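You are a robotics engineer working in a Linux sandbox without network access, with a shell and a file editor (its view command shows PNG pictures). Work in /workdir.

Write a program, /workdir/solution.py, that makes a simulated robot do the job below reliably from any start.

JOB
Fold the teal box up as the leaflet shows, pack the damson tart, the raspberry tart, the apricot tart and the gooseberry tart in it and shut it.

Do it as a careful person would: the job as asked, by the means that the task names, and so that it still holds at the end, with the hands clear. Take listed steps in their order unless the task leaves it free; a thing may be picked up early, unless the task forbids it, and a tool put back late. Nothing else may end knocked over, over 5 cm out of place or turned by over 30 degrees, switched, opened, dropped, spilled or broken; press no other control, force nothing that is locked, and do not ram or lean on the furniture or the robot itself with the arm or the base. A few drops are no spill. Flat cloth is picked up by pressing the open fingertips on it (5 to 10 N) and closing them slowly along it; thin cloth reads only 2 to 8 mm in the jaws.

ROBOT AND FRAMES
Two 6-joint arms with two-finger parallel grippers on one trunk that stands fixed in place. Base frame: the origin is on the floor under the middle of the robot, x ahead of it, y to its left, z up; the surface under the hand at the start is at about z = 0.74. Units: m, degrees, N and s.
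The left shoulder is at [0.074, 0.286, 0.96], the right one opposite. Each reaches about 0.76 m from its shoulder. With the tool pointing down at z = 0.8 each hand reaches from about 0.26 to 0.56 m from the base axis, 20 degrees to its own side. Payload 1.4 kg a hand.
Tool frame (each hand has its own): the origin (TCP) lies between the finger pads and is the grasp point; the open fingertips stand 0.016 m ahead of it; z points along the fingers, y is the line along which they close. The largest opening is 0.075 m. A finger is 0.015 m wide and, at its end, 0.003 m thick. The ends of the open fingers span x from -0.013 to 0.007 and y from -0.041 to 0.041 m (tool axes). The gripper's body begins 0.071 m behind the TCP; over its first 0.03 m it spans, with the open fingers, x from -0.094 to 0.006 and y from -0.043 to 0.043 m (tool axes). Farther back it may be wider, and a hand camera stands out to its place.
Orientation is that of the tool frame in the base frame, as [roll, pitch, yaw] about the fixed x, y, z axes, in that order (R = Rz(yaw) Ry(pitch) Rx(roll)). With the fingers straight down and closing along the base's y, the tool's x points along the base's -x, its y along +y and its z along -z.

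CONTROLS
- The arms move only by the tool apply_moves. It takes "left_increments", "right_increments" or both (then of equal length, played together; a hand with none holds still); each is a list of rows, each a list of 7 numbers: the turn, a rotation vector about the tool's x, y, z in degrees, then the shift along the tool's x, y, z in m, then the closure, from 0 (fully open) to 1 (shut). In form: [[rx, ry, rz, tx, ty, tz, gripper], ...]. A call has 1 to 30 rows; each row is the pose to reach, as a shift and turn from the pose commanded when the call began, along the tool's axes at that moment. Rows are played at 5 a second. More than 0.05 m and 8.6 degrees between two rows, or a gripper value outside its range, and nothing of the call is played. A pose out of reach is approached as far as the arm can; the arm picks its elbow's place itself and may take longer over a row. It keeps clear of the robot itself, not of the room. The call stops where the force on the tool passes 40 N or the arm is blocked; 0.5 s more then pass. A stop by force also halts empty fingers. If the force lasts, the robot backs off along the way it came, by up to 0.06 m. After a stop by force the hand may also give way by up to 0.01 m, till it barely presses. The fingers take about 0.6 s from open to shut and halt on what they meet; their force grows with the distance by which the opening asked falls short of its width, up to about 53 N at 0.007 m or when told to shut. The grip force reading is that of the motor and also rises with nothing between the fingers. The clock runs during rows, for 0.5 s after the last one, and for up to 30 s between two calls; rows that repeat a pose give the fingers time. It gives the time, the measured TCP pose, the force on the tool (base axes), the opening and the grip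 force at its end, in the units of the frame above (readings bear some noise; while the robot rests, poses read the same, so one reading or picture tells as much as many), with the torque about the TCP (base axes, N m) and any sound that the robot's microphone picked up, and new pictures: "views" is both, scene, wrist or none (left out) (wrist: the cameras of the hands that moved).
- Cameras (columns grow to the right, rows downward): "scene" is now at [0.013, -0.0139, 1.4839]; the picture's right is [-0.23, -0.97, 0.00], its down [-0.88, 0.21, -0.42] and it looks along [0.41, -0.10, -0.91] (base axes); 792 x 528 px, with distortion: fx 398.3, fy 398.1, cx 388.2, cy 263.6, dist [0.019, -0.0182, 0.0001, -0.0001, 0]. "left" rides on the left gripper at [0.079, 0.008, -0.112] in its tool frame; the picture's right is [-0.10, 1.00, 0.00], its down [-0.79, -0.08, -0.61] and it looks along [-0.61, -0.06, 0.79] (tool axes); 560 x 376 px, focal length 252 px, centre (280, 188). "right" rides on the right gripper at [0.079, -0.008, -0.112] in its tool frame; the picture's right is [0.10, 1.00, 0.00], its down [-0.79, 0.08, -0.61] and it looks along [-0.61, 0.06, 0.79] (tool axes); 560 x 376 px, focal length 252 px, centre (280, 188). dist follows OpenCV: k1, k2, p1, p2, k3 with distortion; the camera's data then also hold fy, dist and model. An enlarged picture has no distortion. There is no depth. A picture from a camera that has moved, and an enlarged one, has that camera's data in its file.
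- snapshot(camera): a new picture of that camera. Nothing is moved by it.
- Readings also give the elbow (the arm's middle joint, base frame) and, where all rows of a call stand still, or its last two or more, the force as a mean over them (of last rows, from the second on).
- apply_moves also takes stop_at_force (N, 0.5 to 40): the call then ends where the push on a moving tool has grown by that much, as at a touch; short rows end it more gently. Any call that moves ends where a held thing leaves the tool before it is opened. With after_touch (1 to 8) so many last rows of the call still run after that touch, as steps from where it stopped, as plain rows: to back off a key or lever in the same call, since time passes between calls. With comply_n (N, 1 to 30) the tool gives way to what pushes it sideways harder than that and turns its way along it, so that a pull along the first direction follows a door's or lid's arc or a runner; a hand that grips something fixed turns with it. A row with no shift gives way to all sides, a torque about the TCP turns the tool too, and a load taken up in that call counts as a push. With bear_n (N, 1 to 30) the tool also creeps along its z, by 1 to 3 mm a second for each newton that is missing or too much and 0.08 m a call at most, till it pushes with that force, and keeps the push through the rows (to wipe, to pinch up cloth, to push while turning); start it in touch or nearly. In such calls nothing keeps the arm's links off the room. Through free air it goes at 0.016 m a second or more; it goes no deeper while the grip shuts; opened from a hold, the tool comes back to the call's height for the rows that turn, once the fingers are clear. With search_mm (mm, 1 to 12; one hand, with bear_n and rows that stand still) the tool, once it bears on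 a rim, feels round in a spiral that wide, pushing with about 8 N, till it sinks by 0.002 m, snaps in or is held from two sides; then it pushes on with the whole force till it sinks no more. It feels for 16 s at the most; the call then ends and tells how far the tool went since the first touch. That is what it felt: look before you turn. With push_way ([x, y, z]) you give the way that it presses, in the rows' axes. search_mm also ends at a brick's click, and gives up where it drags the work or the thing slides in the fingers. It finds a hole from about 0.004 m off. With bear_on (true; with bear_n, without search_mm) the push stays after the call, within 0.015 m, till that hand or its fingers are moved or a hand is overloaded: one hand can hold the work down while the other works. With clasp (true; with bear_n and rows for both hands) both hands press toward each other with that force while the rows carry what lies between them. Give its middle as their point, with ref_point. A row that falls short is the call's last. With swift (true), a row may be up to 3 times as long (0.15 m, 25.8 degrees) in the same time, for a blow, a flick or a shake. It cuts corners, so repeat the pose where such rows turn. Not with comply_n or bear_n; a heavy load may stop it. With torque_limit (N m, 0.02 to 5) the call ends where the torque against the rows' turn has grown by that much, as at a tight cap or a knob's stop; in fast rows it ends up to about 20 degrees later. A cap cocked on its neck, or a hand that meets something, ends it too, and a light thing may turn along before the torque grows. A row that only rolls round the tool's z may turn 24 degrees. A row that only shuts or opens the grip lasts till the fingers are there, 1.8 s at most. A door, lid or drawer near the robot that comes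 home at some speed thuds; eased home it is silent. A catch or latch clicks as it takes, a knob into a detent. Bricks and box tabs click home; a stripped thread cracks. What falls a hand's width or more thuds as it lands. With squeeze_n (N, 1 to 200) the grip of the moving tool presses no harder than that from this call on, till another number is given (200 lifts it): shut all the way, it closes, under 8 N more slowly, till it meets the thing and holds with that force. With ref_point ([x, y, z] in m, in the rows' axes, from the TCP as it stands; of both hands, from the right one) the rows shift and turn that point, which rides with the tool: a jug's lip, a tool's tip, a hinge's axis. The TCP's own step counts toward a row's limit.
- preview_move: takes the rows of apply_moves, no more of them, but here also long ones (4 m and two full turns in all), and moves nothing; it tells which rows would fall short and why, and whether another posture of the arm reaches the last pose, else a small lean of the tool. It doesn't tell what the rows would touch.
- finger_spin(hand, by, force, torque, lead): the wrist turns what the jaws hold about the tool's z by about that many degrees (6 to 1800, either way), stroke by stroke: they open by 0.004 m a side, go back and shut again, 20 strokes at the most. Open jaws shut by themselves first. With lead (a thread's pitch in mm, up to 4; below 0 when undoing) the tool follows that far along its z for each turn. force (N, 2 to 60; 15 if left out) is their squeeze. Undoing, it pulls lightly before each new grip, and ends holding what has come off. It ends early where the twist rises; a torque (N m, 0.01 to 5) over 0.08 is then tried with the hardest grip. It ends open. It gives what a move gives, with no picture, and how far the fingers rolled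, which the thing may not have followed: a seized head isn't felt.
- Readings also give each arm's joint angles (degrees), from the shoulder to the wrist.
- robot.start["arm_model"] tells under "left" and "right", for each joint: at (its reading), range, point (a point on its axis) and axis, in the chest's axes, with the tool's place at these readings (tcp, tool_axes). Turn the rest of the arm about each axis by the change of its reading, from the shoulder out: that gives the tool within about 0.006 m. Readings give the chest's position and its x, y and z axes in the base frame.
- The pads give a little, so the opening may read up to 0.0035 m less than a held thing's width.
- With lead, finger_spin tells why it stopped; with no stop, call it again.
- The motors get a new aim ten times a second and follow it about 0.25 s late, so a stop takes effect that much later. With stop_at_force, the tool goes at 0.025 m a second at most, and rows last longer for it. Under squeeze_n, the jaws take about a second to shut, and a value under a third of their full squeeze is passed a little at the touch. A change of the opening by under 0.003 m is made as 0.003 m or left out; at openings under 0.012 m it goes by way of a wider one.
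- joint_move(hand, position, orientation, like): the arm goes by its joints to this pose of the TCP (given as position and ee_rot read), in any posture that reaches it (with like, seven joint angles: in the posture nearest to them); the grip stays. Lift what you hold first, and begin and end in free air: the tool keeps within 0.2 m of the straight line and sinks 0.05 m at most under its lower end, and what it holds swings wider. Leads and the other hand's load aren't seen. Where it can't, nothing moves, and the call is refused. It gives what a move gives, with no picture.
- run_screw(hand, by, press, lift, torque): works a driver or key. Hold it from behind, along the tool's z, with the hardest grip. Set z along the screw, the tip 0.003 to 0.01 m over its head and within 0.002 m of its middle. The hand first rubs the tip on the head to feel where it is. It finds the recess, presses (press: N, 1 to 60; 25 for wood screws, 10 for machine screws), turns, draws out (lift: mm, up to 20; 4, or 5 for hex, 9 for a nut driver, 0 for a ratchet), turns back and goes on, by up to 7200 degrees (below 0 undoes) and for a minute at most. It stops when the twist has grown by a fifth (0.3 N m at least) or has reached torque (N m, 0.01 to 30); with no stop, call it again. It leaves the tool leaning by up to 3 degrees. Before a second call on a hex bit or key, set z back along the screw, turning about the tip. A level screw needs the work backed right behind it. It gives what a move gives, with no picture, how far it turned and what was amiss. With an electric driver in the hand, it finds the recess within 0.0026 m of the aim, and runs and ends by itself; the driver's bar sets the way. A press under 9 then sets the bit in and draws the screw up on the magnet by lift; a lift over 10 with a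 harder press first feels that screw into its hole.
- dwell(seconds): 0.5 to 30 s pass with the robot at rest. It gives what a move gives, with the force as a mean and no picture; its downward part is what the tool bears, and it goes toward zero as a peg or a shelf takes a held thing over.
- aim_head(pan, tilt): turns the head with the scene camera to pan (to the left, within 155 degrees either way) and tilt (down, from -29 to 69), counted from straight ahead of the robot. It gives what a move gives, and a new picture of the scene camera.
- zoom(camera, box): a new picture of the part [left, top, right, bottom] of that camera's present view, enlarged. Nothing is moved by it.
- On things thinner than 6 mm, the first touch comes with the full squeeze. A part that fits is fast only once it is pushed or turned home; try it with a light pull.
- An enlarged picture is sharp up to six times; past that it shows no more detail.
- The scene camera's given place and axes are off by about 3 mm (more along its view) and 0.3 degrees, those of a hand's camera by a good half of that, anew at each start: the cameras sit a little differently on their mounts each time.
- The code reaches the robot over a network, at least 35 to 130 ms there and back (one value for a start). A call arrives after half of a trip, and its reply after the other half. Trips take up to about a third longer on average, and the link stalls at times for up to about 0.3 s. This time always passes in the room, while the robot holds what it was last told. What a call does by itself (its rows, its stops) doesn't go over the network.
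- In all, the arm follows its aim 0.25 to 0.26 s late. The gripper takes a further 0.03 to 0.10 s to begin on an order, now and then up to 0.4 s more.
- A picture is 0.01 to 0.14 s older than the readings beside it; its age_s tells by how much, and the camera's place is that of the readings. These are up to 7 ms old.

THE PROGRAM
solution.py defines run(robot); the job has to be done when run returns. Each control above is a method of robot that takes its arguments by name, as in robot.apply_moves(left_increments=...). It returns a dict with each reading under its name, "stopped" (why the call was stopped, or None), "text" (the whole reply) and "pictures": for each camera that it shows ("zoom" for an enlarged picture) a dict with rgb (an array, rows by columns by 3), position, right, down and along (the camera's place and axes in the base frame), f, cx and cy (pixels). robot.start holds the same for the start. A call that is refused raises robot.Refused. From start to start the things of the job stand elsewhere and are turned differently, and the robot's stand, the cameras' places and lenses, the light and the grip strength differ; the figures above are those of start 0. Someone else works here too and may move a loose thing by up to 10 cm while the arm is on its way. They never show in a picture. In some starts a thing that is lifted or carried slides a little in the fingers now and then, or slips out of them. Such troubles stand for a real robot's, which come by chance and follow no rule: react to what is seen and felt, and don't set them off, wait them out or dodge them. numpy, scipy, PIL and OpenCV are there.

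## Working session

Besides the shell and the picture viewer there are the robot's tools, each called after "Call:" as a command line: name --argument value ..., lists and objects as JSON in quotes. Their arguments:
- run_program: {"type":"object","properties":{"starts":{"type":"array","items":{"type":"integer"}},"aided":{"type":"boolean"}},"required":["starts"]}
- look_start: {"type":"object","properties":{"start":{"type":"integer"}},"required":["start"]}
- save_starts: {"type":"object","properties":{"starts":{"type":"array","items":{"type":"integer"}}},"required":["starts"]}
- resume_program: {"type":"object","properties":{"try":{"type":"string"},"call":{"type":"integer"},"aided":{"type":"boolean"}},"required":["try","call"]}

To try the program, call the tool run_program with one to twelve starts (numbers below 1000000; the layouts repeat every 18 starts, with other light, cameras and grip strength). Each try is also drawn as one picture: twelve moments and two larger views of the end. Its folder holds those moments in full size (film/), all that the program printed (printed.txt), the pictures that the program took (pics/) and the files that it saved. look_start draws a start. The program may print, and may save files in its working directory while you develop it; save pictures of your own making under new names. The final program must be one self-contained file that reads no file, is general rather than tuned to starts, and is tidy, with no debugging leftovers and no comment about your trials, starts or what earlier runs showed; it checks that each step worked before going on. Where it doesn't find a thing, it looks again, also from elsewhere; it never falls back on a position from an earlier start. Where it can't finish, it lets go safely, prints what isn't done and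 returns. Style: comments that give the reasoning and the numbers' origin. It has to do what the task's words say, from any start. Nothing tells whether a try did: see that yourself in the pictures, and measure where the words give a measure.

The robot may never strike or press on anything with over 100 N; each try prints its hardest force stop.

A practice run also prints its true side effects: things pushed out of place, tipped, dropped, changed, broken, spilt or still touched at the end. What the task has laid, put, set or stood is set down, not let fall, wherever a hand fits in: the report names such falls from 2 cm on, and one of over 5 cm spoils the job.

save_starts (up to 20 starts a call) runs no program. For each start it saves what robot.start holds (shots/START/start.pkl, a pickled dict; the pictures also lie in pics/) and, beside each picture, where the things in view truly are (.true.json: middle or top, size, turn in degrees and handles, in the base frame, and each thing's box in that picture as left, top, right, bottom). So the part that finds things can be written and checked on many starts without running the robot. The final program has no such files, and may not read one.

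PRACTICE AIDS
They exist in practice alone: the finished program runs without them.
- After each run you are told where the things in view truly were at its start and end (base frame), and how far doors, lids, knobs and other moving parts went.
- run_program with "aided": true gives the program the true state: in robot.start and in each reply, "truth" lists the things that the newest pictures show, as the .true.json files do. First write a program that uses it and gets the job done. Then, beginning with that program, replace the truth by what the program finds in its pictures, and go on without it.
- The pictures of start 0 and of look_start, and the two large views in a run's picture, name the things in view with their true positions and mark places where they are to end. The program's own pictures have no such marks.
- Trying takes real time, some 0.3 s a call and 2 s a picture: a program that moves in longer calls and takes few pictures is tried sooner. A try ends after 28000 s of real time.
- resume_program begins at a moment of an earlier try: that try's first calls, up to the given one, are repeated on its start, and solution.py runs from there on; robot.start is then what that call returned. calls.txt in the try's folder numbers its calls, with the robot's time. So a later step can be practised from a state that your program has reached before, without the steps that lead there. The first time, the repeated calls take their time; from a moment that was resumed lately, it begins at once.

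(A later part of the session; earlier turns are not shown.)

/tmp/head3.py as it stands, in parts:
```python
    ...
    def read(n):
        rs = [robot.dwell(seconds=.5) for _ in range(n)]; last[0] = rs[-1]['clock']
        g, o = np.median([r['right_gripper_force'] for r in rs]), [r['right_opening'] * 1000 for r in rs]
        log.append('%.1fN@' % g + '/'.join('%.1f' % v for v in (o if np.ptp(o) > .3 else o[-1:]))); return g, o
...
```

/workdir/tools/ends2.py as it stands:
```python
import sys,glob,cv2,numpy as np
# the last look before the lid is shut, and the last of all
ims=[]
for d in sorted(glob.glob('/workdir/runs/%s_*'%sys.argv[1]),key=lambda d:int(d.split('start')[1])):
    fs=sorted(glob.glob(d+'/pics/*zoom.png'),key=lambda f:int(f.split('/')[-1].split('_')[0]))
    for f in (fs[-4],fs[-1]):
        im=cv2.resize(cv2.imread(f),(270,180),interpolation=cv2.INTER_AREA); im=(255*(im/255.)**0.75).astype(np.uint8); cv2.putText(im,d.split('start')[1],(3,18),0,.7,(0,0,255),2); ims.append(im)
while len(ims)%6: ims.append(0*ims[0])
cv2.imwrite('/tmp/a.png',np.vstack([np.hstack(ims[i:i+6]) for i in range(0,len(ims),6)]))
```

Call:
run_program --starts '[175,176,177,178,179,180,181,182,183,184,185,186]'

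```text
start 175: the program ran to its end; ended at 1591 s after 623 calls; force stops 0; side effects: none; picture: runs/141_start175/film.png
truly, at the start (base frame, m): teal box middle [0.408, 0.082, 0.741], turned 13.0 degrees; damson tart middle [0.442, -0.299, 0.761], turned 137.0 degrees; teal box inside top [0.408, 0.083, 0.743], turned 13.0 degrees; raspberry tart middle [0.381, -0.241, 0.761], turned 160.0 degrees; apricot tart middle [0.38, -0.364, 0.761], turned -177.0 degrees; gooseberry tart middle [0.319, -0.307, 0.761], turned -154.0 degrees; cooling board middle [0.38, -0.303, 0.746], turned 137.0 degrees; teal box left front ear middle [0.331, -0.052, 0.741], turned to -0.0 degrees (shut 90.0, open 0.0); teal box left side middle [0.305, 0.058, 0.741], turned to 0.0 degrees (shut 90.0, open 0.0); teal box front wall middle [0.433, -0.026, 0.741], turned to -0.0 degrees (shut 90.0, open 0.0); teal box wall top middle [0.439, -0.053, 0.741], turned to -0.0 degrees (shut 90.0, open 0.0); teal box inner wall middle [0.445, -0.079, 0.741], turned to 0.0 degrees (shut 90.0, open 0.0); teal box left back ear middle [0.28, 0.165, 0.741], turned to 0.0 degrees (shut 90.0, open 0.0); teal box back wall middle [0.383, 0.19, 0.741], turned to -0.0 degrees (shut 90.0, open 0.0); teal box right front ear middle [0.536, -0.004, 0.741], turned to -0.0 degrees (shut 90.0, open 0.0); teal box right side middle [0.511, 0.106, 0.741], turned to 0.0 degrees (shut 90.0, open 0.0)
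truly, at the end (base frame, m): teal box middle [0.415, 0.146, 0.741], turned 15.0 degrees; damson tart middle [0.436, 0.189, 0.752], turned 138.0 degrees; teal box inside top [0.414, 0.148, 0.743], turned 15.0 degrees; raspberry tart middle [0.456, 0.122, 0.752], turned 145.0 degrees; apricot tart middle [0.373, 0.171, 0.752], turned -163.0 degrees; gooseberry tart middle [0.391, 0.101, 0.752], turned -109.0 degrees
truly, parts that move: teal box left front ear turns from 90 (shut) to 0 (open) degrees: -0 at the start, -0.3 to 148.8 on the way, 89.6 at the end; teal box left side turns from 90 (shut) to 0 (open) degrees: 0 at the start, 0 to 133.5 on the way, 89.6 at the end; teal box front wall turns from 90 (shut) to 0 (open) degrees: -0 at the start, -0 to 91 on the way, 89.4 at the end; teal box wall top turns from 90 (shut) to 0 (open) degrees: -0 at the start, -0 to 97.9 on the way, 86.5 at the end; teal box inner wall turns from 90 (shut) to 0 (open) degrees: 0 at the start, 0 to 104 on the way, 92.6 at the end; teal box left back ear turns from 90 (shut) to 0 (open) degrees: 0 at the start, -0.2 to 149.2 on the way, 89.4 at the end; teal box back wall turns from 90 (shut) to 0 (open) degrees: -0 at the start, -0.9 to 90.5 on the way, 87.5 at the end; teal box right front ear turns from 90 (shut) to 0 (open) degrees: -0 at the start, -0.1 to 148.9 on the way, 89.6 at the end
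The box is folded, packed and shut.

start 176: the program ran to its end; ended at 1600 s after 645 calls; force stops 0; side effects: none; picture: runs/141_start176/film.png
truly, at the start (base frame, m): teal box middle [0.468, 0.136, 0.741], turned -23.0 degrees; damson tart middle [0.483, -0.315, 0.761], turned 43.0 degrees; teal box inside top [0.469, 0.138, 0.743], turned -23.0 degrees; raspberry tart middle [0.544, -0.257, 0.761], turned 66.0 degrees; apricot tart middle [0.422, -0.249, 0.761], turned 89.0 degrees; gooseberry tart middle [0.483, -0.192, 0.761], turned 112.0 degrees; cooling board middle [0.483, -0.253, 0.746], turned 43.0 degrees; teal box left front ear middle [0.327, 0.074, 0.742], turned to -0.0 degrees (shut 90.0, open 0.0); teal box inner wall middle [0.403, -0.016, 0.741], turned to -0.0 degrees (shut 90.0, open 0.0); teal box left side middle [0.371, 0.178, 0.741], turned to 0.0 degrees (shut 90.0, open 0.0); teal box wall top middle [0.414, 0.009, 0.741], turned to -0.0 degrees (shut 90.0, open 0.0); teal box front wall middle [0.424, 0.034, 0.741], turned to -0.0 degrees (shut 90.0, open 0.0); teal box right front ear middle [0.521, -0.009, 0.741], turned to -0.0 degrees (shut 90.0, open 0.0); teal box left back ear middle [0.414, 0.279, 0.741], turned to 0.0 degrees (shut 90.0, open 0.0); teal box back wall middle [0.511, 0.238, 0.742], turned to 0.0 degrees (shut 90.0, open 0.0); teal box right side middle [0.565, 0.095, 0.741], turned to -0.0 degrees (shut 90.0, open 0.0)
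truly, at the end (base frame, m): teal box middle [0.417, 0.134, 0.741], turned 14.0 degrees; damson tart middle [0.442, 0.176, 0.752], turned 58.0 degrees; teal box inside top [0.416, 0.136, 0.743], turned 14.0 degrees; raspberry tart middle [0.373, 0.158, 0.752], turned 81.0 degrees; apricot tart middle [0.458, 0.108, 0.752], turned 75.0 degrees; gooseberry tart middle [0.392, 0.092, 0.752], turned 158.0 degrees
truly, parts that move: teal box left front ear turns from 90 (shut) to 0 (open) degrees: -0 at the start, -0.8 to 149.1 on the way, 89.6 at the end; teal box inner wall turns from 90 (shut) to 0 (open) degrees: -0 at the start, -0 to 110.3 on the way, 93.6 at the end; teal box left side turns from 90 (shut) to 0 (open) degrees: 0 at the start, 0 to 132.3 on the way, 89.7 at the end; teal box wall top turns from 90 (shut) to 0 (open) degrees: -0 at the start, -0 to 97.6 on the way, 85.6 at the end; teal box front wall turns from 90 (shut) to 0 (open) degrees: -0 at the start, -0 to 91 on the way, 89.4 at the end; teal box right front ear turns from 90 (shut) to 0 (open) degrees: -0 at the start, -0.3 to 145.7 on the way, 89.6 at the end; teal box left back ear turns from 90 (shut) to 0 (open) degrees: 0 at the start, -0.1 to 149.6 on the way, 89.4 at the end; teal box back wall turns from 90 (shut) to 0 (open) degrees: 0 at the start, -0.7 to 90.5 on the way, 87.4 at the end
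raising the sides: the left hand lost its hold
The box is folded, packed and shut.

start 177: the program ran to its end; ended at 1975 s after 808 calls; force stops 0; side effects: none; picture: runs/141_start177/film.png
truly, at the start (base frame, m): teal box middle [0.328, 0.156, 0.741], turned -5.0 degrees; damson tart middle [0.567, -0.119, 0.761], turned 84.0 degrees; teal box inside top [0.328, 0.157, 0.743], turned -5.0 degrees; raspberry tart middle [0.576, -0.036, 0.761], turned 107.0 degrees; apricot tart middle [0.477, -0.109, 0.761], turned 130.0 degrees; gooseberry tart middle [0.487, -0.026, 0.761], turned 153.0 degrees; teal box left front ear middle [0.213, 0.052, 0.741], turned to -0.0 degrees (shut 90.0, open 0.0); teal box front wall middle [0.318, 0.045, 0.741], turned to -0.0 degrees (shut 90.0, open 0.0); teal box left side middle [0.222, 0.164, 0.741], turned to 0.0 degrees (shut 90.0, open 0.0); teal box wall top middle [0.316, 0.018, 0.741], turned to -0.0 degrees (shut 90.0, open 0.0); teal box inner wall middle [0.314, -0.009, 0.741], turned to 0.0 degrees (shut 90.0, open 0.0); teal box right front ear middle [0.423, 0.035, 0.741], turned to -0.0 degrees (shut 90.0, open 0.0); teal box left back ear middle [0.232, 0.274, 0.741], turned to 0.0 degrees (shut 90.0, open 0.0); teal box right side middle [0.433, 0.147, 0.741], turned to 0.0 degrees (shut 90.0, open 0.0); teal box back wall middle [0.337, 0.266, 0.741], turned to -0.0 degrees (shut 90.0, open 0.0); teal box right back ear middle [0.442, 0.257, 0.741], turned to 0.0 degrees (shut 90.0, open 0.0)
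truly, at the end (base frame, m): teal box middle [0.416, 0.149, 0.741], turned 15.0 degrees; teal box inside top [0.416, 0.15, 0.743], turned 15.0 degrees; raspberry tart middle [0.462, 0.125, 0.752], turned 92.0 degrees; gooseberry tart middle [0.394, 0.104, 0.752], turned -103.0 degrees; wooden peg middle [0.301, -0.92, 0.748], turned -75.0 degrees
truly, parts that move: teal box left front ear turns from 90 (shut) to 0 (open) degrees: -0 at the start, -0.3 to 149.8 on the way, 89.6 at the end; teal box front wall turns from 90 (shut) to 0 (open) degrees: -0 at the start, -0 to 91.2 on the way, 89.4 at the end; teal box left side turns from 90 (shut) to 0 (open) degrees: 0 at the start, 0 to 132.1 on the way, 89.6 at the end; teal box wall top turns from 90 (shut) to 0 (open) degrees: -0 at the start, -0 to 97.6 on the way, 87.9 at the end; teal box inner wall turns from 90 (shut) to 0 (open) degrees: 0 at the start, 0 to 106 on the way, 91.2 at the end; teal box right front ear turns from 90 (shut) to 0 (open) degrees: -0 at the start, -0.2 to 145.6 on the way, 89.6 at the end; teal box left back ear turns from 90 (shut) to 0 (open) degrees: 0 at the start, -0.5 to 149.2 on the way, 89.4 at the end; teal box right side turns from 90 (shut) to 0 (open) degrees: 0 at the start, 0 to 134.1 on the way, 89.6 at the end
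raising the sides: the left hand lost its hold
raising the sides: the left hand lost its hold
raising the sides: the left hand lost its hold
turning the front ears in: the box has changed its shape on the way
packing the apricot tart: the apricot tart has been moved
The box is folded, packed and shut.

start 178: the program ran to its end; ended at 1534 s after 626 calls; force stops 0; side effects: none; picture: runs/141_start178/film.png
truly, at the start (base frame, m): teal box middle [0.35, 0.087, 0.741], turned 52.0 degrees; damson tart middle [0.505, -0.209, 0.761], turned 157.0 degrees; teal box inside top [0.349, 0.088, 0.743], turned 52.0 degrees; raspberry tart middle [0.427, -0.176, 0.761], turned -180.0 degrees; apricot tart middle [0.47, -0.292, 0.761], turned -157.0 degrees; gooseberry tart middle [0.392, -0.259, 0.761], turned -134.0 degrees; teal box left side middle [0.285, 0.003, 0.741], turned to 0.0 degrees (shut 90.0, open 0.0); teal box left back ear middle [0.198, 0.07, 0.741], turned to 0.0 degrees (shut 90.0, open 0.0); teal box back wall middle [0.262, 0.154, 0.741], turned to -0.0 degrees (shut 90.0, open 0.0); teal box left front ear middle [0.375, -0.066, 0.741], turned to -0.0 degrees (shut 90.0, open 0.0); teal box right side middle [0.415, 0.17, 0.741], turned to -0.0 degrees (shut 90.0, open 0.0); teal box front wall middle [0.438, 0.019, 0.741], turned to -0.0 degrees (shut 90.0, open 0.0); teal box lid middle [0.179, 0.219, 0.741], turned to -0.0 degrees (shut 90.0, open 0.0); teal box right back ear middle [0.327, 0.237, 0.741], turned to 0.0 degrees (shut 90.0, open 0.0); cooling board middle [0.449, -0.234, 0.746], turned 157.0 degrees; teal box wall top middle [0.459, 0.002, 0.741], turned to 0.0 degrees (shut 90.0, open 0.0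)
truly, at the end (base frame, m): teal box middle [0.427, 0.128, 0.741], turned 13.0 degrees; teal box inside top [0.427, 0.13, 0.743], turned 13.0 degrees; raspberry tart middle [0.467, 0.104, 0.752], turned 164.0 degrees; apricot tart middle [0.383, 0.153, 0.752], turned -129.0 degrees; gooseberry tart middle [0.398, 0.088, 0.752], turned -150.0 degrees
truly, parts that move: teal box left side turns from 90 (shut) to 0 (open) degrees: 0 at the start, 0 to 133.1 on the way, 89.7 at the end; teal box left back ear turns from 90 (shut) to 0 (open) degrees: 0 at the start, 0 to 149.9 on the way, 89.4 at the end; teal box back wall turns from 90 (shut) to 0 (open) degrees: -0 at the start, -0.4 to 90.5 on the way, 87.4 at the end; teal box left front ear turns from 90 (shut) to 0 (open) degrees: -0 at the start, -0.4 to 147.3 on the way, 89.6 at the end; teal box right side turns from 90 (shut) to 0 (open) degrees: -0 at the start, -0 to 133.1 on the way, 89.2 at the end; teal box front wall turns from 90 (shut) to 0 (open) degrees: -0 at the start, -0.1 to 90.9 on the way, 89.4 at the end; teal box lid turns from 90 (shut) to 0 (open) degrees: -0 at the start, -2.7 to 93.1 on the way, 93.1 at the end; teal box right back ear turns from 90 (shut) to 0 (open) degrees: 0 at the start, 0 to 149.2 on the way, 89.4 at the end
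The box is folded, packed and shut.

start 179: the program ran to its end; ended at 1468 s after 605 calls; force stops 0; side effects: none; picture: runs/141_start179/film.png
truly, at the start (base frame, m): teal box middle [0.463, 0.247, 0.741], turned 17.0 degrees; damson tart middle [0.386, -0.218, 0.761], turned 28.0 degrees; teal box inside top [0.463, 0.249, 0.743], turned 17.0 degrees; raspberry tart middle [0.46, -0.179, 0.761], turned 51.0 degrees; apricot tart middle [0.343, -0.139, 0.761], turned 74.0 degrees; gooseberry tart middle [0.417, -0.099, 0.761], turned 97.0 degrees; teal box left side middle [0.362, 0.216, 0.741], turned to 0.0 degrees (shut 90.0, open 0.0); teal box left front ear middle [0.396, 0.109, 0.741], turned to -0.0 degrees (shut 90.0, open 0.0); teal box front wall middle [0.496, 0.141, 0.741], turned to -0.0 degrees (shut 90.0, open 0.0); teal box wall top middle [0.504, 0.115, 0.741], turned to -0.0 degrees (shut 90.0, open 0.0); teal box left back ear middle [0.33, 0.322, 0.741], turned to 0.0 degrees (shut 90.0, open 0.0); teal box inner wall middle [0.512, 0.09, 0.741], turned to 0.0 degrees (shut 90.0, open 0.0); teal box back wall middle [0.431, 0.353, 0.741], turned to -0.0 degrees (shut 90.0, open 0.0); teal box right side middle [0.564, 0.278, 0.741], turned to 0.0 degrees (shut 90.0, open 0.0); teal box right front ear middle [0.597, 0.171, 0.741], turned to -0.0 degrees (shut 90.0, open 0.0); teal box left lid wing middle [0.307, 0.429, 0.741], turned to 0.0 degrees (shut 90.0, open 0.0)
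truly, at the end (base frame, m): teal box middle [0.421, 0.141, 0.741], turned 15.0 degrees; teal box inside top [0.421, 0.143, 0.743], turned 15.0 degrees; raspberry tart middle [0.377, 0.165, 0.752], turned 66.0 degrees; apricot tart middle [0.463, 0.116, 0.752], turned 45.0 degrees; gooseberry tart middle [0.398, 0.097, 0.752], turned 142.0 degrees; wooden peg middle [0.35, -0.87, 0.748], turned -75.0 degrees
truly, parts that move: teal box left side turns from 90 (shut) to 0 (open) degrees: 0 at the start, 0 to 132.8 on the way, 89.8 at the end; teal box left front ear turns from 90 (shut) to 0 (open) degrees: -0 at the start, -0.1 to 149.2 on the way, 89.6 at the end; teal box front wall turns from 90 (shut) to 0 (open) degrees: -0 at the start, -0 to 91 on the way, 89.4 at the end; teal box wall top turns from 90 (shut) to 0 (open) degrees: -0 at the start, -0 to 97.6 on the way, 87.9 at the end; teal box left back ear turns from 90 (shut) to 0 (open) degrees: 0 at the start, 0 to 149.9 on the way, 89.4 at the end; teal box inner wall turns from 90 (shut) to 0 (open) degrees: 0 at the start, 0 to 107.3 on the way, 91.2 at the end; teal box back wall turns from 90 (shut) to 0 (open) degrees: -0 at the start, -0.9 to 90.5 on the way, 87.5 at the end; teal box right side turns from 90 (shut) to 0 (open) degrees: 0 at the start, 0 to 133.3 on the way, 89.6 at the end
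The box is folded, packed and shut.

start 180: the program ran to its end; ended at 1673 s after 686 calls; force stops 0; side effects: none; picture: runs/141_start180/film.png
truly, at the start (base frame, m): teal box middle [0.368, 0.126, 0.741], turned 37.0 degrees; damson tart middle [0.396, -0.217, 0.761], turned -147.0 degrees; teal box inside top [0.367, 0.127, 0.743], turned 37.0 degrees; raspberry tart middle [0.326, -0.263, 0.761], turned -124.0 degrees; apricot tart middle [0.445, -0.292, 0.761], turned -101.0 degrees; gooseberry tart middle [0.375, -0.338, 0.761], turned -78.0 degrees; teal box left side middle [0.284, 0.063, 0.741], turned to 0.0 degrees (shut 90.0, open 0.0); teal box left front ear middle [0.351, -0.027, 0.741], turned to -0.0 degrees (shut 90.0, open 0.0); cooling board middle [0.385, -0.278, 0.746], turned -147.0 degrees; teal box left back ear middle [0.218, 0.151, 0.741], turned to 0.0 degrees (shut 90.0, open 0.0); teal box front wall middle [0.435, 0.037, 0.741], turned to -0.0 degrees (shut 90.0, open 0.0); teal box wall top middle [0.451, 0.015, 0.741], turned to -0.0 degrees (shut 90.0, open 0.0); teal box back wall middle [0.302, 0.215, 0.741], turned to -0.0 degrees (shut 90.0, open 0.0); teal box inner wall middle [0.467, -0.006, 0.741], turned to 0.0 degrees (shut 90.0, open 0.0); teal box left lid wing middle [0.16, 0.244, 0.741], turned to 0.0 degrees (shut 90.0, open 0.0); teal box right side middle [0.453, 0.189, 0.741], turned to 0.0 degrees (shut 90.0, open 0.0)
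truly, at the end (base frame, m): teal box middle [0.427, 0.138, 0.741], turned 14.0 degrees; damson tart middle [0.45, 0.181, 0.752], turned -146.0 degrees; teal box inside top [0.426, 0.14, 0.743], turned 14.0 degrees; raspberry tart middle [0.467, 0.113, 0.752], turned -169.0 degrees; apricot tart middle [0.382, 0.162, 0.752], turned -71.0 degrees; gooseberry tart middle [0.399, 0.095, 0.752], turned -93.0 degrees
truly, parts that move: teal box left side turns from 90 (shut) to 0 (open) degrees: 0 at the start, 0 to 133.8 on the way, 89.9 at the end; teal box left front ear turns from 90 (shut) to 0 (open) degrees: -0 at the start, -0.6 to 149.3 on the way, 89.6 at the end; teal box left back ear turns from 90 (shut) to 0 (open) degrees: 0 at the start, 0 to 149.9 on the way, 89.4 at the end; teal box front wall turns from 90 (shut) to 0 (open) degrees: -0 at the start, -0 to 91.2 on the way, 89.4 at the end; teal box wall top turns from 90 (shut) to 0 (open) degrees: -0 at the start, -0 to 97.1 on the way, 86.5 at the end; teal box back wall turns from 90 (shut) to 0 (open) degrees: -0 at the start, -0.7 to 90.5 on the way, 87.5 at the end; teal box inner wall turns from 90 (shut) to 0 (open) degrees: 0 at the start, 0 to 106.4 on the way, 92.7 at the end; teal box left lid wing turns from 90 (shut) to 0 (open) degrees: 0 at the start, -0.2 to 148 on the way, 87.8 at the end
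raising the sides: the box has changed its shape on the way
The box is folded, packed and shut.

start 181: the program ran to its end; ended at 1563 s after 640 calls; force stops 0; side effects: none; picture: runs/141_start181/film.png
truly, at the start (base frame, m): teal box middle [0.476, 0.154, 0.741], turned -13.0 degrees; damson tart middle [0.311, -0.085, 0.761], turned -101.0 degrees; teal box inside top [0.476, 0.156, 0.743], turned -13.0 degrees; raspberry tart middle [0.295, -0.167, 0.761], turned -78.0 degrees; apricot tart middle [0.4, -0.103, 0.761], turned -55.0 degrees; gooseberry tart middle [0.383, -0.185, 0.761], turned -32.0 degrees; teal box left front ear middle [0.348, 0.068, 0.741], turned to -0.0 degrees (shut 90.0, open 0.0); teal box left side middle [0.373, 0.177, 0.741], turned to 0.0 degrees (shut 90.0, open 0.0); teal box front wall middle [0.451, 0.046, 0.741], turned to -0.0 degrees (shut 90.0, open 0.0); teal box wall top middle [0.445, 0.019, 0.741], turned to -0.0 degrees (shut 90.0, open 0.0); teal box left back ear middle [0.397, 0.285, 0.741], turned to 0.0 degrees (shut 90.0, open 0.0); teal box inner wall middle [0.44, -0.007, 0.741], turned to 0.0 degrees (shut 90.0, open 0.0); teal box back wall middle [0.5, 0.262, 0.741], turned to -0.0 degrees (shut 90.0, open 0.0); cooling board middle [0.347, -0.135, 0.746], turned -101.0 degrees; teal box right front ear middle [0.554, 0.021, 0.741], turned to -0.0 degrees (shut 90.0, open 0.0); teal box right side middle [0.579, 0.131, 0.741], turned to 0.0 degrees (shut 90.0, open 0.0)
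truly, at the end (base frame, m): teal box middle [0.421, 0.144, 0.741], turned 15.0 degrees; damson tart middle [0.448, 0.188, 0.752], turned -146.0 degrees; teal box inside top [0.421, 0.146, 0.743], turned 15.0 degrees; raspberry tart middle [0.465, 0.118, 0.752], turned -139.0 degrees; apricot tart middle [0.38, 0.168, 0.752], turned -26.0 degrees; gooseberry tart middle [0.395, 0.102, 0.752], turned -48.0 degrees
truly, parts that move: teal box left front ear turns from 90 (shut) to 0 (open) degrees: -0 at the start, -0.4 to 146.1 on the way, 89.6 at the end; teal box left side turns from 90 (shut) to 0 (open) degrees: 0 at the start, 0 to 132.4 on the way, 90.1 at the end; teal box front wall turns from 90 (shut) to 0 (open) degrees: -0 at the start, -0 to 90.7 on the way, 89.4 at the end; teal box wall top turns from 90 (shut) to 0 (open) degrees: -0 at the start, -0 to 97.5 on the way, 87 at the end; teal box left back ear turns from 90 (shut) to 0 (open) degrees: 0 at the start, -0.4 to 149.9 on the way, 89.4 at the end; teal box inner wall turns from 90 (shut) to 0 (open) degrees: 0 at the start, 0 to 103.6 on the way, 92.2 at the end; teal box back wall turns from 90 (shut) to 0 (open) degrees: -0 at the start, -0.6 to 90.5 on the way, 87.5 at the end; teal box right front ear turns from 90 (shut) to 0 (open) degrees: -0 at the start, -0.1 to 147.8 on the way, 89.6 at the end
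The box is folded, packed and shut.

start 182: the program ran to its end; ended at 1491 s after 610 calls; force stops 0; side effects: none; picture: runs/141_start182/film.png
truly, at the start (base frame, m): teal box middle [0.435, 0.058, 0.741], turned 6.0 degrees; damson tart middle [0.435, -0.321, 0.761], turned -39.0 degrees; teal box inside top [0.435, 0.06, 0.743], turned 6.0 degrees; raspberry tart middle [0.501, -0.374, 0.761], turned -16.0 degrees; apricot tart middle [0.492, -0.251, 0.761], turned 7.0 degrees; gooseberry tart middle [0.557, -0.304, 0.761], turned 30.0 degrees; teal box left side middle [0.33, 0.048, 0.741], turned to 0.0 degrees (shut 90.0, open 0.0); teal box left front ear middle [0.341, -0.064, 0.741], turned to -0.0 degrees (shut 90.0, open 0.0); teal box left back ear middle [0.319, 0.158, 0.741], turned to 0.0 degrees (shut 90.0, open 0.0); cooling board middle [0.496, -0.312, 0.746], turned -39.0 degrees; teal box front wall middle [0.446, -0.052, 0.741], turned to -0.0 degrees (shut 90.0, open 0.0); teal box wall top middle [0.448, -0.079, 0.741], turned to -0.0 degrees (shut 90.0, open 0.0); teal box inner wall middle [0.451, -0.106, 0.741], turned to 0.0 degrees (shut 90.0, open 0.0); teal box back wall middle [0.424, 0.169, 0.741], turned to -0.0 degrees (shut 90.0, open 0.0); teal box left lid wing middle [0.319, 0.268, 0.741], turned to 0.0 degrees (shut 90.0, open 0.0); teal box right side middle [0.54, 0.069, 0.741], turned to 0.0 degrees (shut 90.0, open 0.0)
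truly, at the end (base frame, m): teal box middle [0.422, 0.144, 0.741], turned 14.0 degrees; damson tart middle [0.448, 0.187, 0.752], turned -38.0 degrees; teal box inside top [0.421, 0.146, 0.743], turned 14.0 degrees; raspberry tart middle [0.466, 0.121, 0.752], turned -31.0 degrees; apricot tart middle [0.377, 0.17, 0.752], turned 38.0 degrees; gooseberry tart middle [0.396, 0.101, 0.752], turned 135.0 degrees
truly, parts that move: teal box left side turns from 90 (shut) to 0 (open) degrees: 0 at the start, 0 to 132.6 on the way, 89.8 at the end; teal box left front ear turns from 90 (shut) to 0 (open) degrees: -0 at the start, -0.8 to 147 on the way, 89.6 at the end; teal box left back ear turns from 90 (shut) to 0 (open) degrees: 0 at the start, 0 to 149.2 on the way, 89.4 at the end; teal box front wall turns from 90 (shut) to 0 (open) degrees: -0 at the start, -0 to 90.8 on the way, 89.4 at the end; teal box wall top turns from 90 (shut) to 0 (open) degrees: -0 at the start, -0 to 97.2 on the way, 85.9 at the end; teal box inner wall turns from 90 (shut) to 0 (open) degrees: 0 at the start, 0 to 103.3 on the way, 93.2 at the end; teal box back wall turns from 90 (shut) to 0 (open) degrees: -0 at the start, -0.9 to 90.5 on the way, 87.5 at the end; teal box left lid wing turns from 90 (shut) to 0 (open) degrees: 0 at the start, 0 to 147.8 on the way, 87.8 at the end
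rolling the front wall over: the fingers slid off the wall
The box is folded, packed and shut.

start 183: the program ran to its end; ended at 1894 s after 759 calls; force stops 1, the hardest at 40 N; side effects: none; picture: runs/141_start183/film.png
truly, at the start (base frame, m): teal box middle [0.518, 0.296, 0.741], turned -12.0 degrees; damson tart middle [0.489, -0.148, 0.761], turned 27.0 degrees; raspberry tart middle [0.564, -0.11, 0.761], turned 50.0 degrees; apricot tart middle [0.449, -0.068, 0.761], turned 73.0 degrees; gooseberry tart middle [0.524, -0.03, 0.761], turned 96.0 degrees; teal box left front ear middle [0.391, 0.209, 0.741], turned to -0.0 degrees (shut 90.0, open 0.0); teal box wall top middle [0.489, 0.161, 0.741], turned to -0.0 degrees (shut 90.0, open 0.0); teal box inner wall middle [0.483, 0.135, 0.741], turned to 0.0 degrees (shut 90.0, open 0.0); teal box front wall middle [0.495, 0.188, 0.741], turned to -0.0 degrees (shut 90.0, open 0.0); teal box left side middle [0.415, 0.318, 0.741], turned to 0.0 degrees (shut 90.0, open 0.0); teal box right front ear middle [0.598, 0.164, 0.741], turned to -0.0 degrees (shut 90.0, open 0.0); teal box left back ear middle [0.438, 0.426, 0.741], turned to 0.0 degrees (shut 90.0, open 0.0); teal box right side middle [0.621, 0.274, 0.741], turned to 0.0 degrees (shut 90.0, open 0.0); teal box back wall middle [0.541, 0.404, 0.741], turned to -0.0 degrees (shut 90.0, open 0.0); cooling board middle [0.507, -0.089, 0.746], turned 27.0 degrees; teal box right back ear middle [0.644, 0.382, 0.741], turned to 0.0 degrees (shut 90.0, open 0.0)
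truly, at the end (base frame, m): teal box middle [0.433, 0.142, 0.741], turned 15.0 degrees; damson tart middle [0.403, 0.094, 0.752], turned 11.0 degrees; teal box inside top [0.432, 0.144, 0.743], turned 15.0 degrees; raspberry tart middle [0.385, 0.166, 0.752], turned 49.0 degrees; apricot tart middle [0.478, 0.12, 0.752], turned 28.0 degrees; gooseberry tart middle [0.461, 0.187, 0.752], turned 67.0 degrees
truly, parts that move: teal box left front ear turns from 90 (shut) to 0 (open) degrees: -0 at the start, -0.8 to 149.2 on the way, 89.6 at the end; teal box wall top turns from 90 (shut) to 0 (open) degrees: -0 at the start, -0 to 97.1 on the way, 84 at the end; teal box inner wall turns from 90 (shut) to 0 (open) degrees: 0 at the start, 0 to 105.7 on the way, 95.1 at the end; teal box front wall turns from 90 (shut) to 0 (open) degrees: -0 at the start, -0 to 90.9 on the way, 89.4 at the end; teal box left side turns from 90 (shut) to 0 (open) degrees: 0 at the start, 0 to 132.5 on the way, 89.7 at the end; teal box right front ear turns from 90 (shut) to 0 (open) degrees: -0 at the start, -0 to 146.3 on the way, 89.6 at the end; teal box left back ear turns from 90 (shut) to 0 (open) degrees: 0 at the start, -0.1 to 149.3 on the way, 89.4 at the end; teal box right side turns from 90 (shut) to 0 (open) degrees: 0 at the start, 0 to 132.7 on the way, 88.9 at the end
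raising the sides: the left hand missed the card
folding the wings and the flap: there is no place where the hands can get at the box
The box is folded, packed and shut.

start 184: the program ran to its end; ended at 1731 s after 700 calls; force stops 0; side effects: none; picture: runs/141_start184/film.png
truly, at the start (base frame, m): teal box middle [0.325, 0.297, 0.741], turned 14.0 degrees; damson tart middle [0.512, -0.078, 0.761], turned -174.0 degrees; teal box inside top [0.324, 0.298, 0.743], turned 14.0 degrees; raspberry tart middle [0.429, -0.087, 0.761], turned -151.0 degrees; apricot tart middle [0.522, -0.167, 0.761], turned -128.0 degrees; gooseberry tart middle [0.438, -0.176, 0.761], turned -105.0 degrees; teal box left front ear middle [0.25, 0.162, 0.741], turned to -0.0 degrees (shut 90.0, open 0.0); teal box wall top middle [0.358, 0.163, 0.741], turned to -0.0 degrees (shut 90.0, open 0.0); teal box inner wall middle [0.365, 0.136, 0.741], turned to 0.0 degrees (shut 90.0, open 0.0); teal box front wall middle [0.352, 0.189, 0.741], turned to -0.0 degrees (shut 90.0, open 0.0); teal box left side middle [0.222, 0.271, 0.741], turned to 0.0 degrees (shut 90.0, open 0.0); teal box right front ear middle [0.454, 0.213, 0.741], turned to -0.0 degrees (shut 90.0, open 0.0); teal box right side middle [0.427, 0.322, 0.741], turned to 0.0 degrees (shut 90.0, open 0.0); teal box left back ear middle [0.195, 0.378, 0.741], turned to 0.0 degrees (shut 90.0, open 0.0); teal box back wall middle [0.298, 0.404, 0.741], turned to -0.0 degrees (shut 90.0, open 0.0); teal box right back ear middle [0.4, 0.429, 0.741], turned to 0.0 degrees (shut 90.0, open 0.0)
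truly, at the end (base frame, m): teal box middle [0.416, 0.14, 0.741], turned 15.0 degrees; damson tart middle [0.441, 0.185, 0.752], turned -159.0 degrees; teal box inside top [0.416, 0.142, 0.743], turned 15.0 degrees; raspberry tart middle [0.371, 0.167, 0.752], turned -136.0 degrees; apricot tart middle [0.46, 0.117, 0.752], turned -143.0 degrees; gooseberry tart middle [0.391, 0.097, 0.752], turned -60.0 degrees; wooden peg middle [0.3, -0.92, 0.748], turned -75.0 degrees
truly, parts that move: teal box left front ear turns from 90 (shut) to 0 (open) degrees: -0 at the start, -1.3 to 149 on the way, 89.6 at the end; teal box wall top turns from 90 (shut) to 0 (open) degrees: -0 at the start, -0 to 97.3 on the way, 86.9 at the end; teal box inner wall turns from 90 (shut) to 0 (open) degrees: 0 at the start, 0 to 104.5 on the way, 92.3 at the end; teal box front wall turns from 90 (shut) to 0 (open) degrees: -0 at the start, -0 to 90.9 on the way, 89.4 at the end; teal box left side turns from 90 (shut) to 0 (open) degrees: 0 at the start, 0 to 131.5 on the way, 89.6 at the end; teal box right front ear turns from 90 (shut) to 0 (open) degrees: -0 at the start, -0 to 147.6 on the way, 89.6 at the end; teal box right side turns from 90 (shut) to 0 (open) degrees: 0 at the start, 0 to 133.3 on the way, 90.1 at the end; teal box left back ear turns from 90 (shut) to 0 (open) degrees: 0 at the start, -0.2 to 149.3 on the way, 89.4 at the end
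The box is folded, packed and shut.

start 185: the program ran to its end; ended at 1572 s after 631 calls; force stops 0; side effects: none; picture: runs/141_start185/film.png
truly, at the start (base frame, m): teal box middle [0.426, 0.081, 0.741], turned -25.0 degrees; damson tart middle [0.359, -0.348, 0.761], turned 38.0 degrees; teal box inside top [0.427, 0.083, 0.743], turned -25.0 degrees; raspberry tart middle [0.425, -0.296, 0.761], turned 61.0 degrees; apricot tart middle [0.304, -0.276, 0.761], turned 84.0 degrees; gooseberry tart middle [0.37, -0.225, 0.761], turned 107.0 degrees; cooling board middle [0.364, -0.286, 0.746], turned 38.0 degrees; teal box left front ear middle [0.283, 0.024, 0.741], turned to -0.0 degrees (shut 90.0, open 0.0); teal box left side middle [0.331, 0.126, 0.741], turned to 0.0 degrees (shut 90.0, open 0.0); teal box front wall middle [0.38, -0.019, 0.741], turned to -0.0 degrees (shut 90.0, open 0.0); teal box wall top middle [0.368, -0.044, 0.741], turned to -0.0 degrees (shut 90.0, open 0.0); teal box inner wall middle [0.357, -0.069, 0.741], turned to 0.0 degrees (shut 90.0, open 0.0); teal box left back ear middle [0.377, 0.226, 0.741], turned to 0.0 degrees (shut 90.0, open 0.0); teal box right front ear middle [0.475, -0.065, 0.741], turned to -0.0 degrees (shut 90.0, open 0.0); teal box back wall middle [0.473, 0.182, 0.741], turned to -0.0 degrees (shut 90.0, open 0.0); teal box right side middle [0.522, 0.037, 0.741], turned to 0.0 degrees (shut 90.0, open 0.0)
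truly, at the end (base frame, m): teal box middle [0.42, 0.141, 0.741], turned 14.0 degrees; damson tart middle [0.447, 0.183, 0.752], turned 38.0 degrees; raspberry tart middle [0.466, 0.117, 0.752], turned 47.0 degrees; apricot tart middle [0.377, 0.166, 0.752], turned 84.0 degrees; gooseberry tart middle [0.396, 0.098, 0.752], turned -149.0 degrees
truly, parts that move: teal box left front ear turns from 90 (shut) to 0 (open) degrees: -0 at the start, -0.5 to 146.9 on the way, 89.6 at the end; teal box left side turns from 90 (shut) to 0 (open) degrees: 0 at the start, 0 to 132.9 on the way, 89.3 at the end; teal box front wall turns from 90 (shut) to 0 (open) degrees: -0 at the start, -0 to 91.2 on the way, 89.4 at the end; teal box wall top turns from 90 (shut) to 0 (open) degrees: -0 at the start, -0 to 97.5 on the way, 87.4 at the end; teal box inner wall turns from 90 (shut) to 0 (open) degrees: 0 at the start, 0 to 106.5 on the way, 91.7 at the end; teal box left back ear turns from 90 (shut) to 0 (open) degrees: 0 at the start, -0.4 to 149.3 on the way, 89.4 at the end; teal box right front ear turns from 90 (shut) to 0 (open) degrees: -0 at the start, -0.2 to 148.6 on the way, 89.6 at the end; teal box back wall turns from 90 (shut) to 0 (open) degrees: -0 at the start, -0.4 to 90.5 on the way, 87.4 at the end
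The box is folded, packed and shut.

start 186: the program ran to its end; ended at 1823 s after 752 calls; force stops 0; side effects: none; picture: runs/141_start186/film.png
truly, at the start (base frame, m): teal box middle [0.347, 0.221, 0.741], turned -36.0 degrees; damson tart middle [0.572, -0.27, 0.761], turned 91.0 degrees; teal box inside top [0.348, 0.222, 0.743], turned -36.0 degrees; raspberry tart middle [0.57, -0.186, 0.761], turned 114.0 degrees; apricot tart middle [0.482, -0.272, 0.761], turned 137.0 degrees; gooseberry tart middle [0.48, -0.188, 0.761], turned 160.0 degrees; teal box right front ear middle [0.366, 0.068, 0.741], turned to -0.0 degrees (shut 90.0, open 0.0); teal box front wall middle [0.282, 0.132, 0.741], turned to -0.0 degrees (shut 90.0, open 0.0); teal box wall top middle [0.265, 0.109, 0.741], turned to -0.0 degrees (shut 90.0, open 0.0); teal box inner wall middle [0.249, 0.088, 0.741], turned to 0.0 degrees (shut 90.0, open 0.0); teal box right side middle [0.432, 0.158, 0.741], turned to 0.0 degrees (shut 90.0, open 0.0); cooling board middle [0.526, -0.229, 0.746], turned 91.0 degrees; teal box left front ear middle [0.195, 0.193, 0.741], turned to -0.0 degrees (shut 90.0, open 0.0); teal box left side middle [0.262, 0.283, 0.741], turned to 0.0 degrees (shut 90.0, open 0.0); teal box right back ear middle [0.497, 0.247, 0.741], turned to 0.0 degrees (shut 90.0, open 0.0); teal box back wall middle [0.413, 0.31, 0.741], turned to -0.0 degrees (shut 90.0, open 0.0)
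truly, at the end (base frame, m): teal box middle [0.416, 0.138, 0.741], turned 15.0 degrees; damson tart middle [0.44, 0.182, 0.752], turned 91.0 degrees; teal box inside top [0.416, 0.14, 0.743], turned 15.0 degrees; raspberry tart middle [0.372, 0.164, 0.752], turned 129.0 degrees; apricot tart middle [0.461, 0.113, 0.752], turned 122.0 degrees; gooseberry tart middle [0.39, 0.094, 0.752], turned -155.0 degrees
truly, parts that move: teal box right front ear turns from 90 (shut) to 0 (open) degrees: -0 at the start, -0 to 147.4 on the way, 89.6 at the end; teal box front wall turns from 90 (shut) to 0 (open) degrees: -0 at the start, -0 to 90.8 on the way, 89.4 at the end; teal box wall top turns from 90 (shut) to 0 (open) degrees: -0 at the start, -0 to 97.1 on the way, 87.7 at the end; teal box inner wall turns from 90 (shut) to 0 (open) degrees: 0 at the start, 0 to 105.2 on the way, 91.5 at the end; teal box right side turns from 90 (shut) to 0 (open) degrees: 0 at the start, 0 to 133.2 on the way, 89.6 at the end; teal box left front ear turns from 90 (shut) to 0 (open) degrees: -0 at the start, -1.1 to 147.8 on the way, 89.6 at the end; teal box left side turns from 90 (shut) to 0 (open) degrees: 0 at the start, 0 to 132.5 on the way, 89.7 at the end; teal box right back ear turns from 90 (shut) to 0 (open) degrees: 0 at the start, 0 to 150.4 on the way, 89.4 at the end
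raising the sides: the left hand lost its hold
raising the sides: the left hand lost its hold
raising the sides: the left hand lost its hold
raising the sides: the left hand lost its hold
raising the sides: the left hand lost its hold
turning the front ears in: the box has changed its shape on the way
packing the damson tart: the damson tart has been moved
The box is folded, packed and shut.
```

```bash
cd /workdir; md5sum solution.py keep/final5/solution.py; python3 tools/ends2.py 141 && echo drawn; python3 - <<'E'
for s in (186,177):
    L=[l.split() for l in open('/workdir/runs/141_start%d/calls.txt'%s) if l.split() and l.split()[0].isdigit()]
    out='';t=0
    for l in L:
        n,tt,k=int(l[0]),float(l[1]),l[3]
        if 97<n<400: out+= ' Z%d'%n if k=='zoom' else ' J' if k=='joint_move' else ' d' if k=='dwell' else ' %.1f'%(tt-t)
        t=tt
    print(s,out.replace(' J','\n'))
E
```

```text
1a0a6a575fcde723f0331e3ca9a2b43e  solution.py
1a0a6a575fcde723f0331e3ca9a2b43e  keep/final5/solution.py
drawn
186 
 Z99 Z100 8.1 0.8 Z103 2.7 2.6 2.6 1.6 5.6 2.4 2.5 1.6 6.5
 Z114 Z115 10.0 Z117 2.6 1.6 5.6 2.5 1.8 1.6 6.3
 Z126 Z127 13.0 1.8 Z130 1.4 2.8 1.2 6.8 1.3
 Z137 Z138 11.6 Z140 2.1 1.2 2.4 1.2 0.9 1.4 1.6 5.2
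 Z150 Z151 10.2 Z153 1.9 1.8 2.5 2.5 0.8 1.4 1.6 5.7
 Z163 Z164 9.9 1.4 Z167 1.8 1.7 2.0 2.3 0.8 1.4 1.6 6.7
 Z177 Z178 10.3 1.3 Z181 1.8 1.2 1.8 3.0 0.7 1.6 1.6 6.7 0.8
 Z192 Z193 10.9 2.5 Z196 2.0 1.8 1.6 2.8 d 2.2 1.3 1.0 6.8 2.0
 Z208 Z209 11.1 2.0 Z212 3.4 1.1 1.6 2.6 0.8 1.2 1.0 7.0 5.3
 Z223 Z224 13.0 5.4 Z227 3.2 1.4 1.6 3.4 d 2.2 1.2 1.0 6.8 2.9
 Z239 Z240 10.2 Z242 2.6 1.6 5.6 3.4 3.2 1.8 6.3
 Z251 Z252 11.0 Z254 2.6 1.6 5.6 2.4 2.4 1.4 6.3
 Z263 Z264 11.0 3.2 Z267 3.2 1.7 0.8 2.6 0.8 1.2 1.0 6.8 3.8
 Z278 Z279 11.5 Z281 1.9 1.7 2.0 2.2 0.8 1.3 1.6 6.1
 Z291 Z292 10.0 Z294 1.8 1.4 2.5 2.8 d 2.2 1.2 1.0 5.9
 Z305 Z306 10.9 0.8 Z309 3.2 1.7 1.4 3.6 d 2.2 1.3 1.0 6.8 1.4
 Z321 Z322 12.0 2.4 Z325 1.4 3.2 1.1 6.8 1.3
 Z332 Z333 Z334 Z335 8.6 5.0 Z338 3.2 1.5 0.8 2.6 0.8 1.2 1.0 6.8 3.2
 Z349 Z350 12.9 4.4 Z353 3.4 0.8 0.8 5.8 d 3.0 1.2 1.0 6.9 3.0
 Z365 Z366 9.6 Z368 3.3 1.6 1.0 3.4 d 2.8 1.2 1.2 6.0
 Z379 Z380 10.3 4.6 Z383 3.4 1.0 0.8 2.6 0.8 1.2 0.9 6.8 3.2
 Z394 Z395 12.2 1.6 Z398 3.7
177  Z98
 Z100 Z101 8.0 2.4 Z104 1.3 3.6 1.0 6.7 1.3
 Z111 Z112 12.2 5.2 Z115 2.2 2.6 2.5 2.6 2.8 2.8 2.8 1.5 5.6 2.6 1.9 1.7 6.7 2.8

 Z132 Z133 10.3 3.8 Z136 2.8 1.5 5.6 2.7 2.0 1.5 6.8 2.5
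 Z146 Z147 13.4 2.0 Z150 1.5 3.6 0.9 6.8 1.2
 Z157 Z158 15.0 1.5 Z161 1.4 3.2 0.9 6.7 1.2
 Z168 Z169 13.8 1.9 Z172 2.3 1.1 1.5 0.8 1.3 1.6 6.7 1.8
 Z182 Z183 15.3 4.4 Z186 2.1 1.2 2.7 2.6 0.8 1.3 1.0 6.7 3.6
 Z197 Z198 12.9 4.4 Z201 2.1 1.1 1.4 0.8 1.3 1.6 6.7 3.6
 Z211 Z212 10.2 2.3 Z215 2.6 2.0 5.6 2.4 1.8 1.4 6.7 1.7
 Z225 Z226 10.1 3.6 Z229 2.3 1.1 2.2 2.4 d 2.2 1.2 0.9 6.8 4.4
 Z241 Z242 10.6 3.2 Z245 3.4 2.1 1.6 2.6 0.7 1.2 1.0 6.8 4.6
 Z256 Z257 12.9 5.0 Z260 3.4 2.1 1.4 3.4 d 2.8 1.2 1.0 6.7 2.5
 Z272 Z273 9.7 Z275 2.6 1.6 5.5 2.5 2.6 1.8 6.2
 Z284 Z285 10.6 3.4 Z288 3.4 1.3 0.8 2.6 0.7 1.2 0.9 6.8 4.0
 Z299 Z300 11.5 Z302 1.6 1.7 2.0 2.1 0.7 1.4 1.5 6.1
 Z312 Z313 10.3 Z315 1.8 1.7 1.8 2.8 d 2.2 1.2 1.0 5.8
 Z326 Z327 10.9 0.8 Z330 3.3 1.9 1.1 3.7 d 2.8 1.1 1.1 6.7 1.2
 Z342 Z343 11.6 2.0 Z346 1.4 3.2 1.0 6.8
 Z352 Z353 Z354 Z355 8.3 3.5 Z358 4.9 0.9 0.8 2.6 0.7 1.2 1.0 6.7 2.9
 Z369 Z370 11.7 4.0 Z373 3.6 1.0 0.7 5.8 d 3.0 1.3 1.0 6.7 2.5
 Z385 Z386 9.5 Z388 3.6 1.7 1.2 3.2 d 2.8 1.2 1.0 6.3
 Z399
```

View /tmp/a.png

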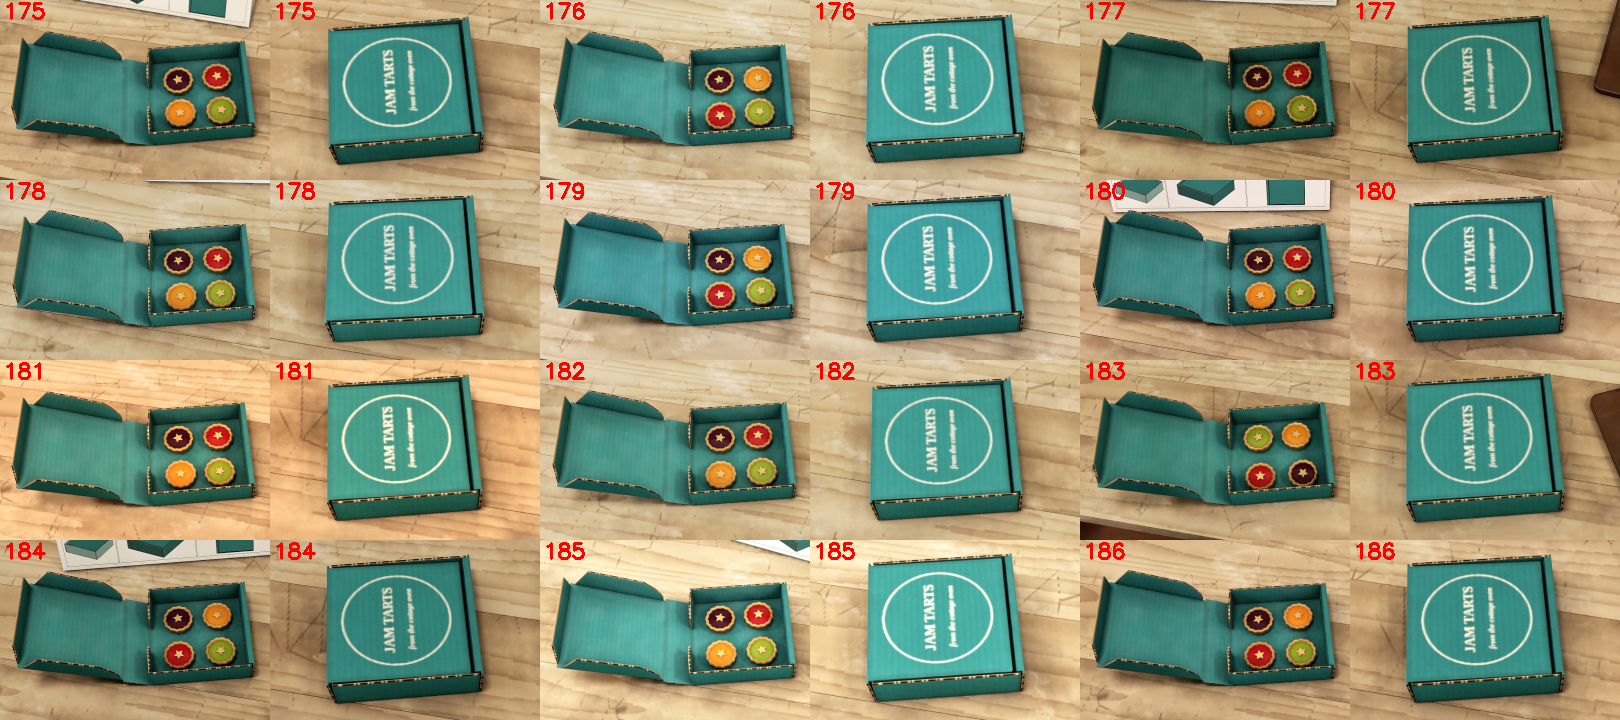

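```bash
cd /workdir && md5sum solution.py keep/final5/solution.py && wc solution.py && python3 -c "import ast,sys; ast.parse(open('solution.py').read()); print('parses')" && grep -n -i -E "open\(|imread|imwrite|pickle|np\.load|np\.save|truth|aided|debug|TODO|\btrial|earlier run|start [0-9]|run [0-9]" solution.py; grep -n -E "^(import|from) " solution.py; grep -n "print(" solution.py | head -30
```

```text
1a0a6a575fcde723f0331e3ca9a2b43e  solution.py
1a0a6a575fcde723f0331e3ca9a2b43e  keep/final5/solution.py
  2109  14489 109272 solution.py
parses
9:import contextlib
10:import functools
11:import itertools
12:import re
14:import cv2
15:import numpy as np
16:from scipy.optimize import least_squares
17:from scipy.spatial import cKDTree
18:from scipy.spatial.distance import cdist
19:from scipy.spatial.transform import Rotation
1712:            print("%s: %s" % (what, trouble))
2105:        print("Gave up (%r). Not done: %s." % (trouble, ", ".join(dict.fromkeys(step[0] for step in steps))))
2109:        print("The box is folded, packed and shut.")
```

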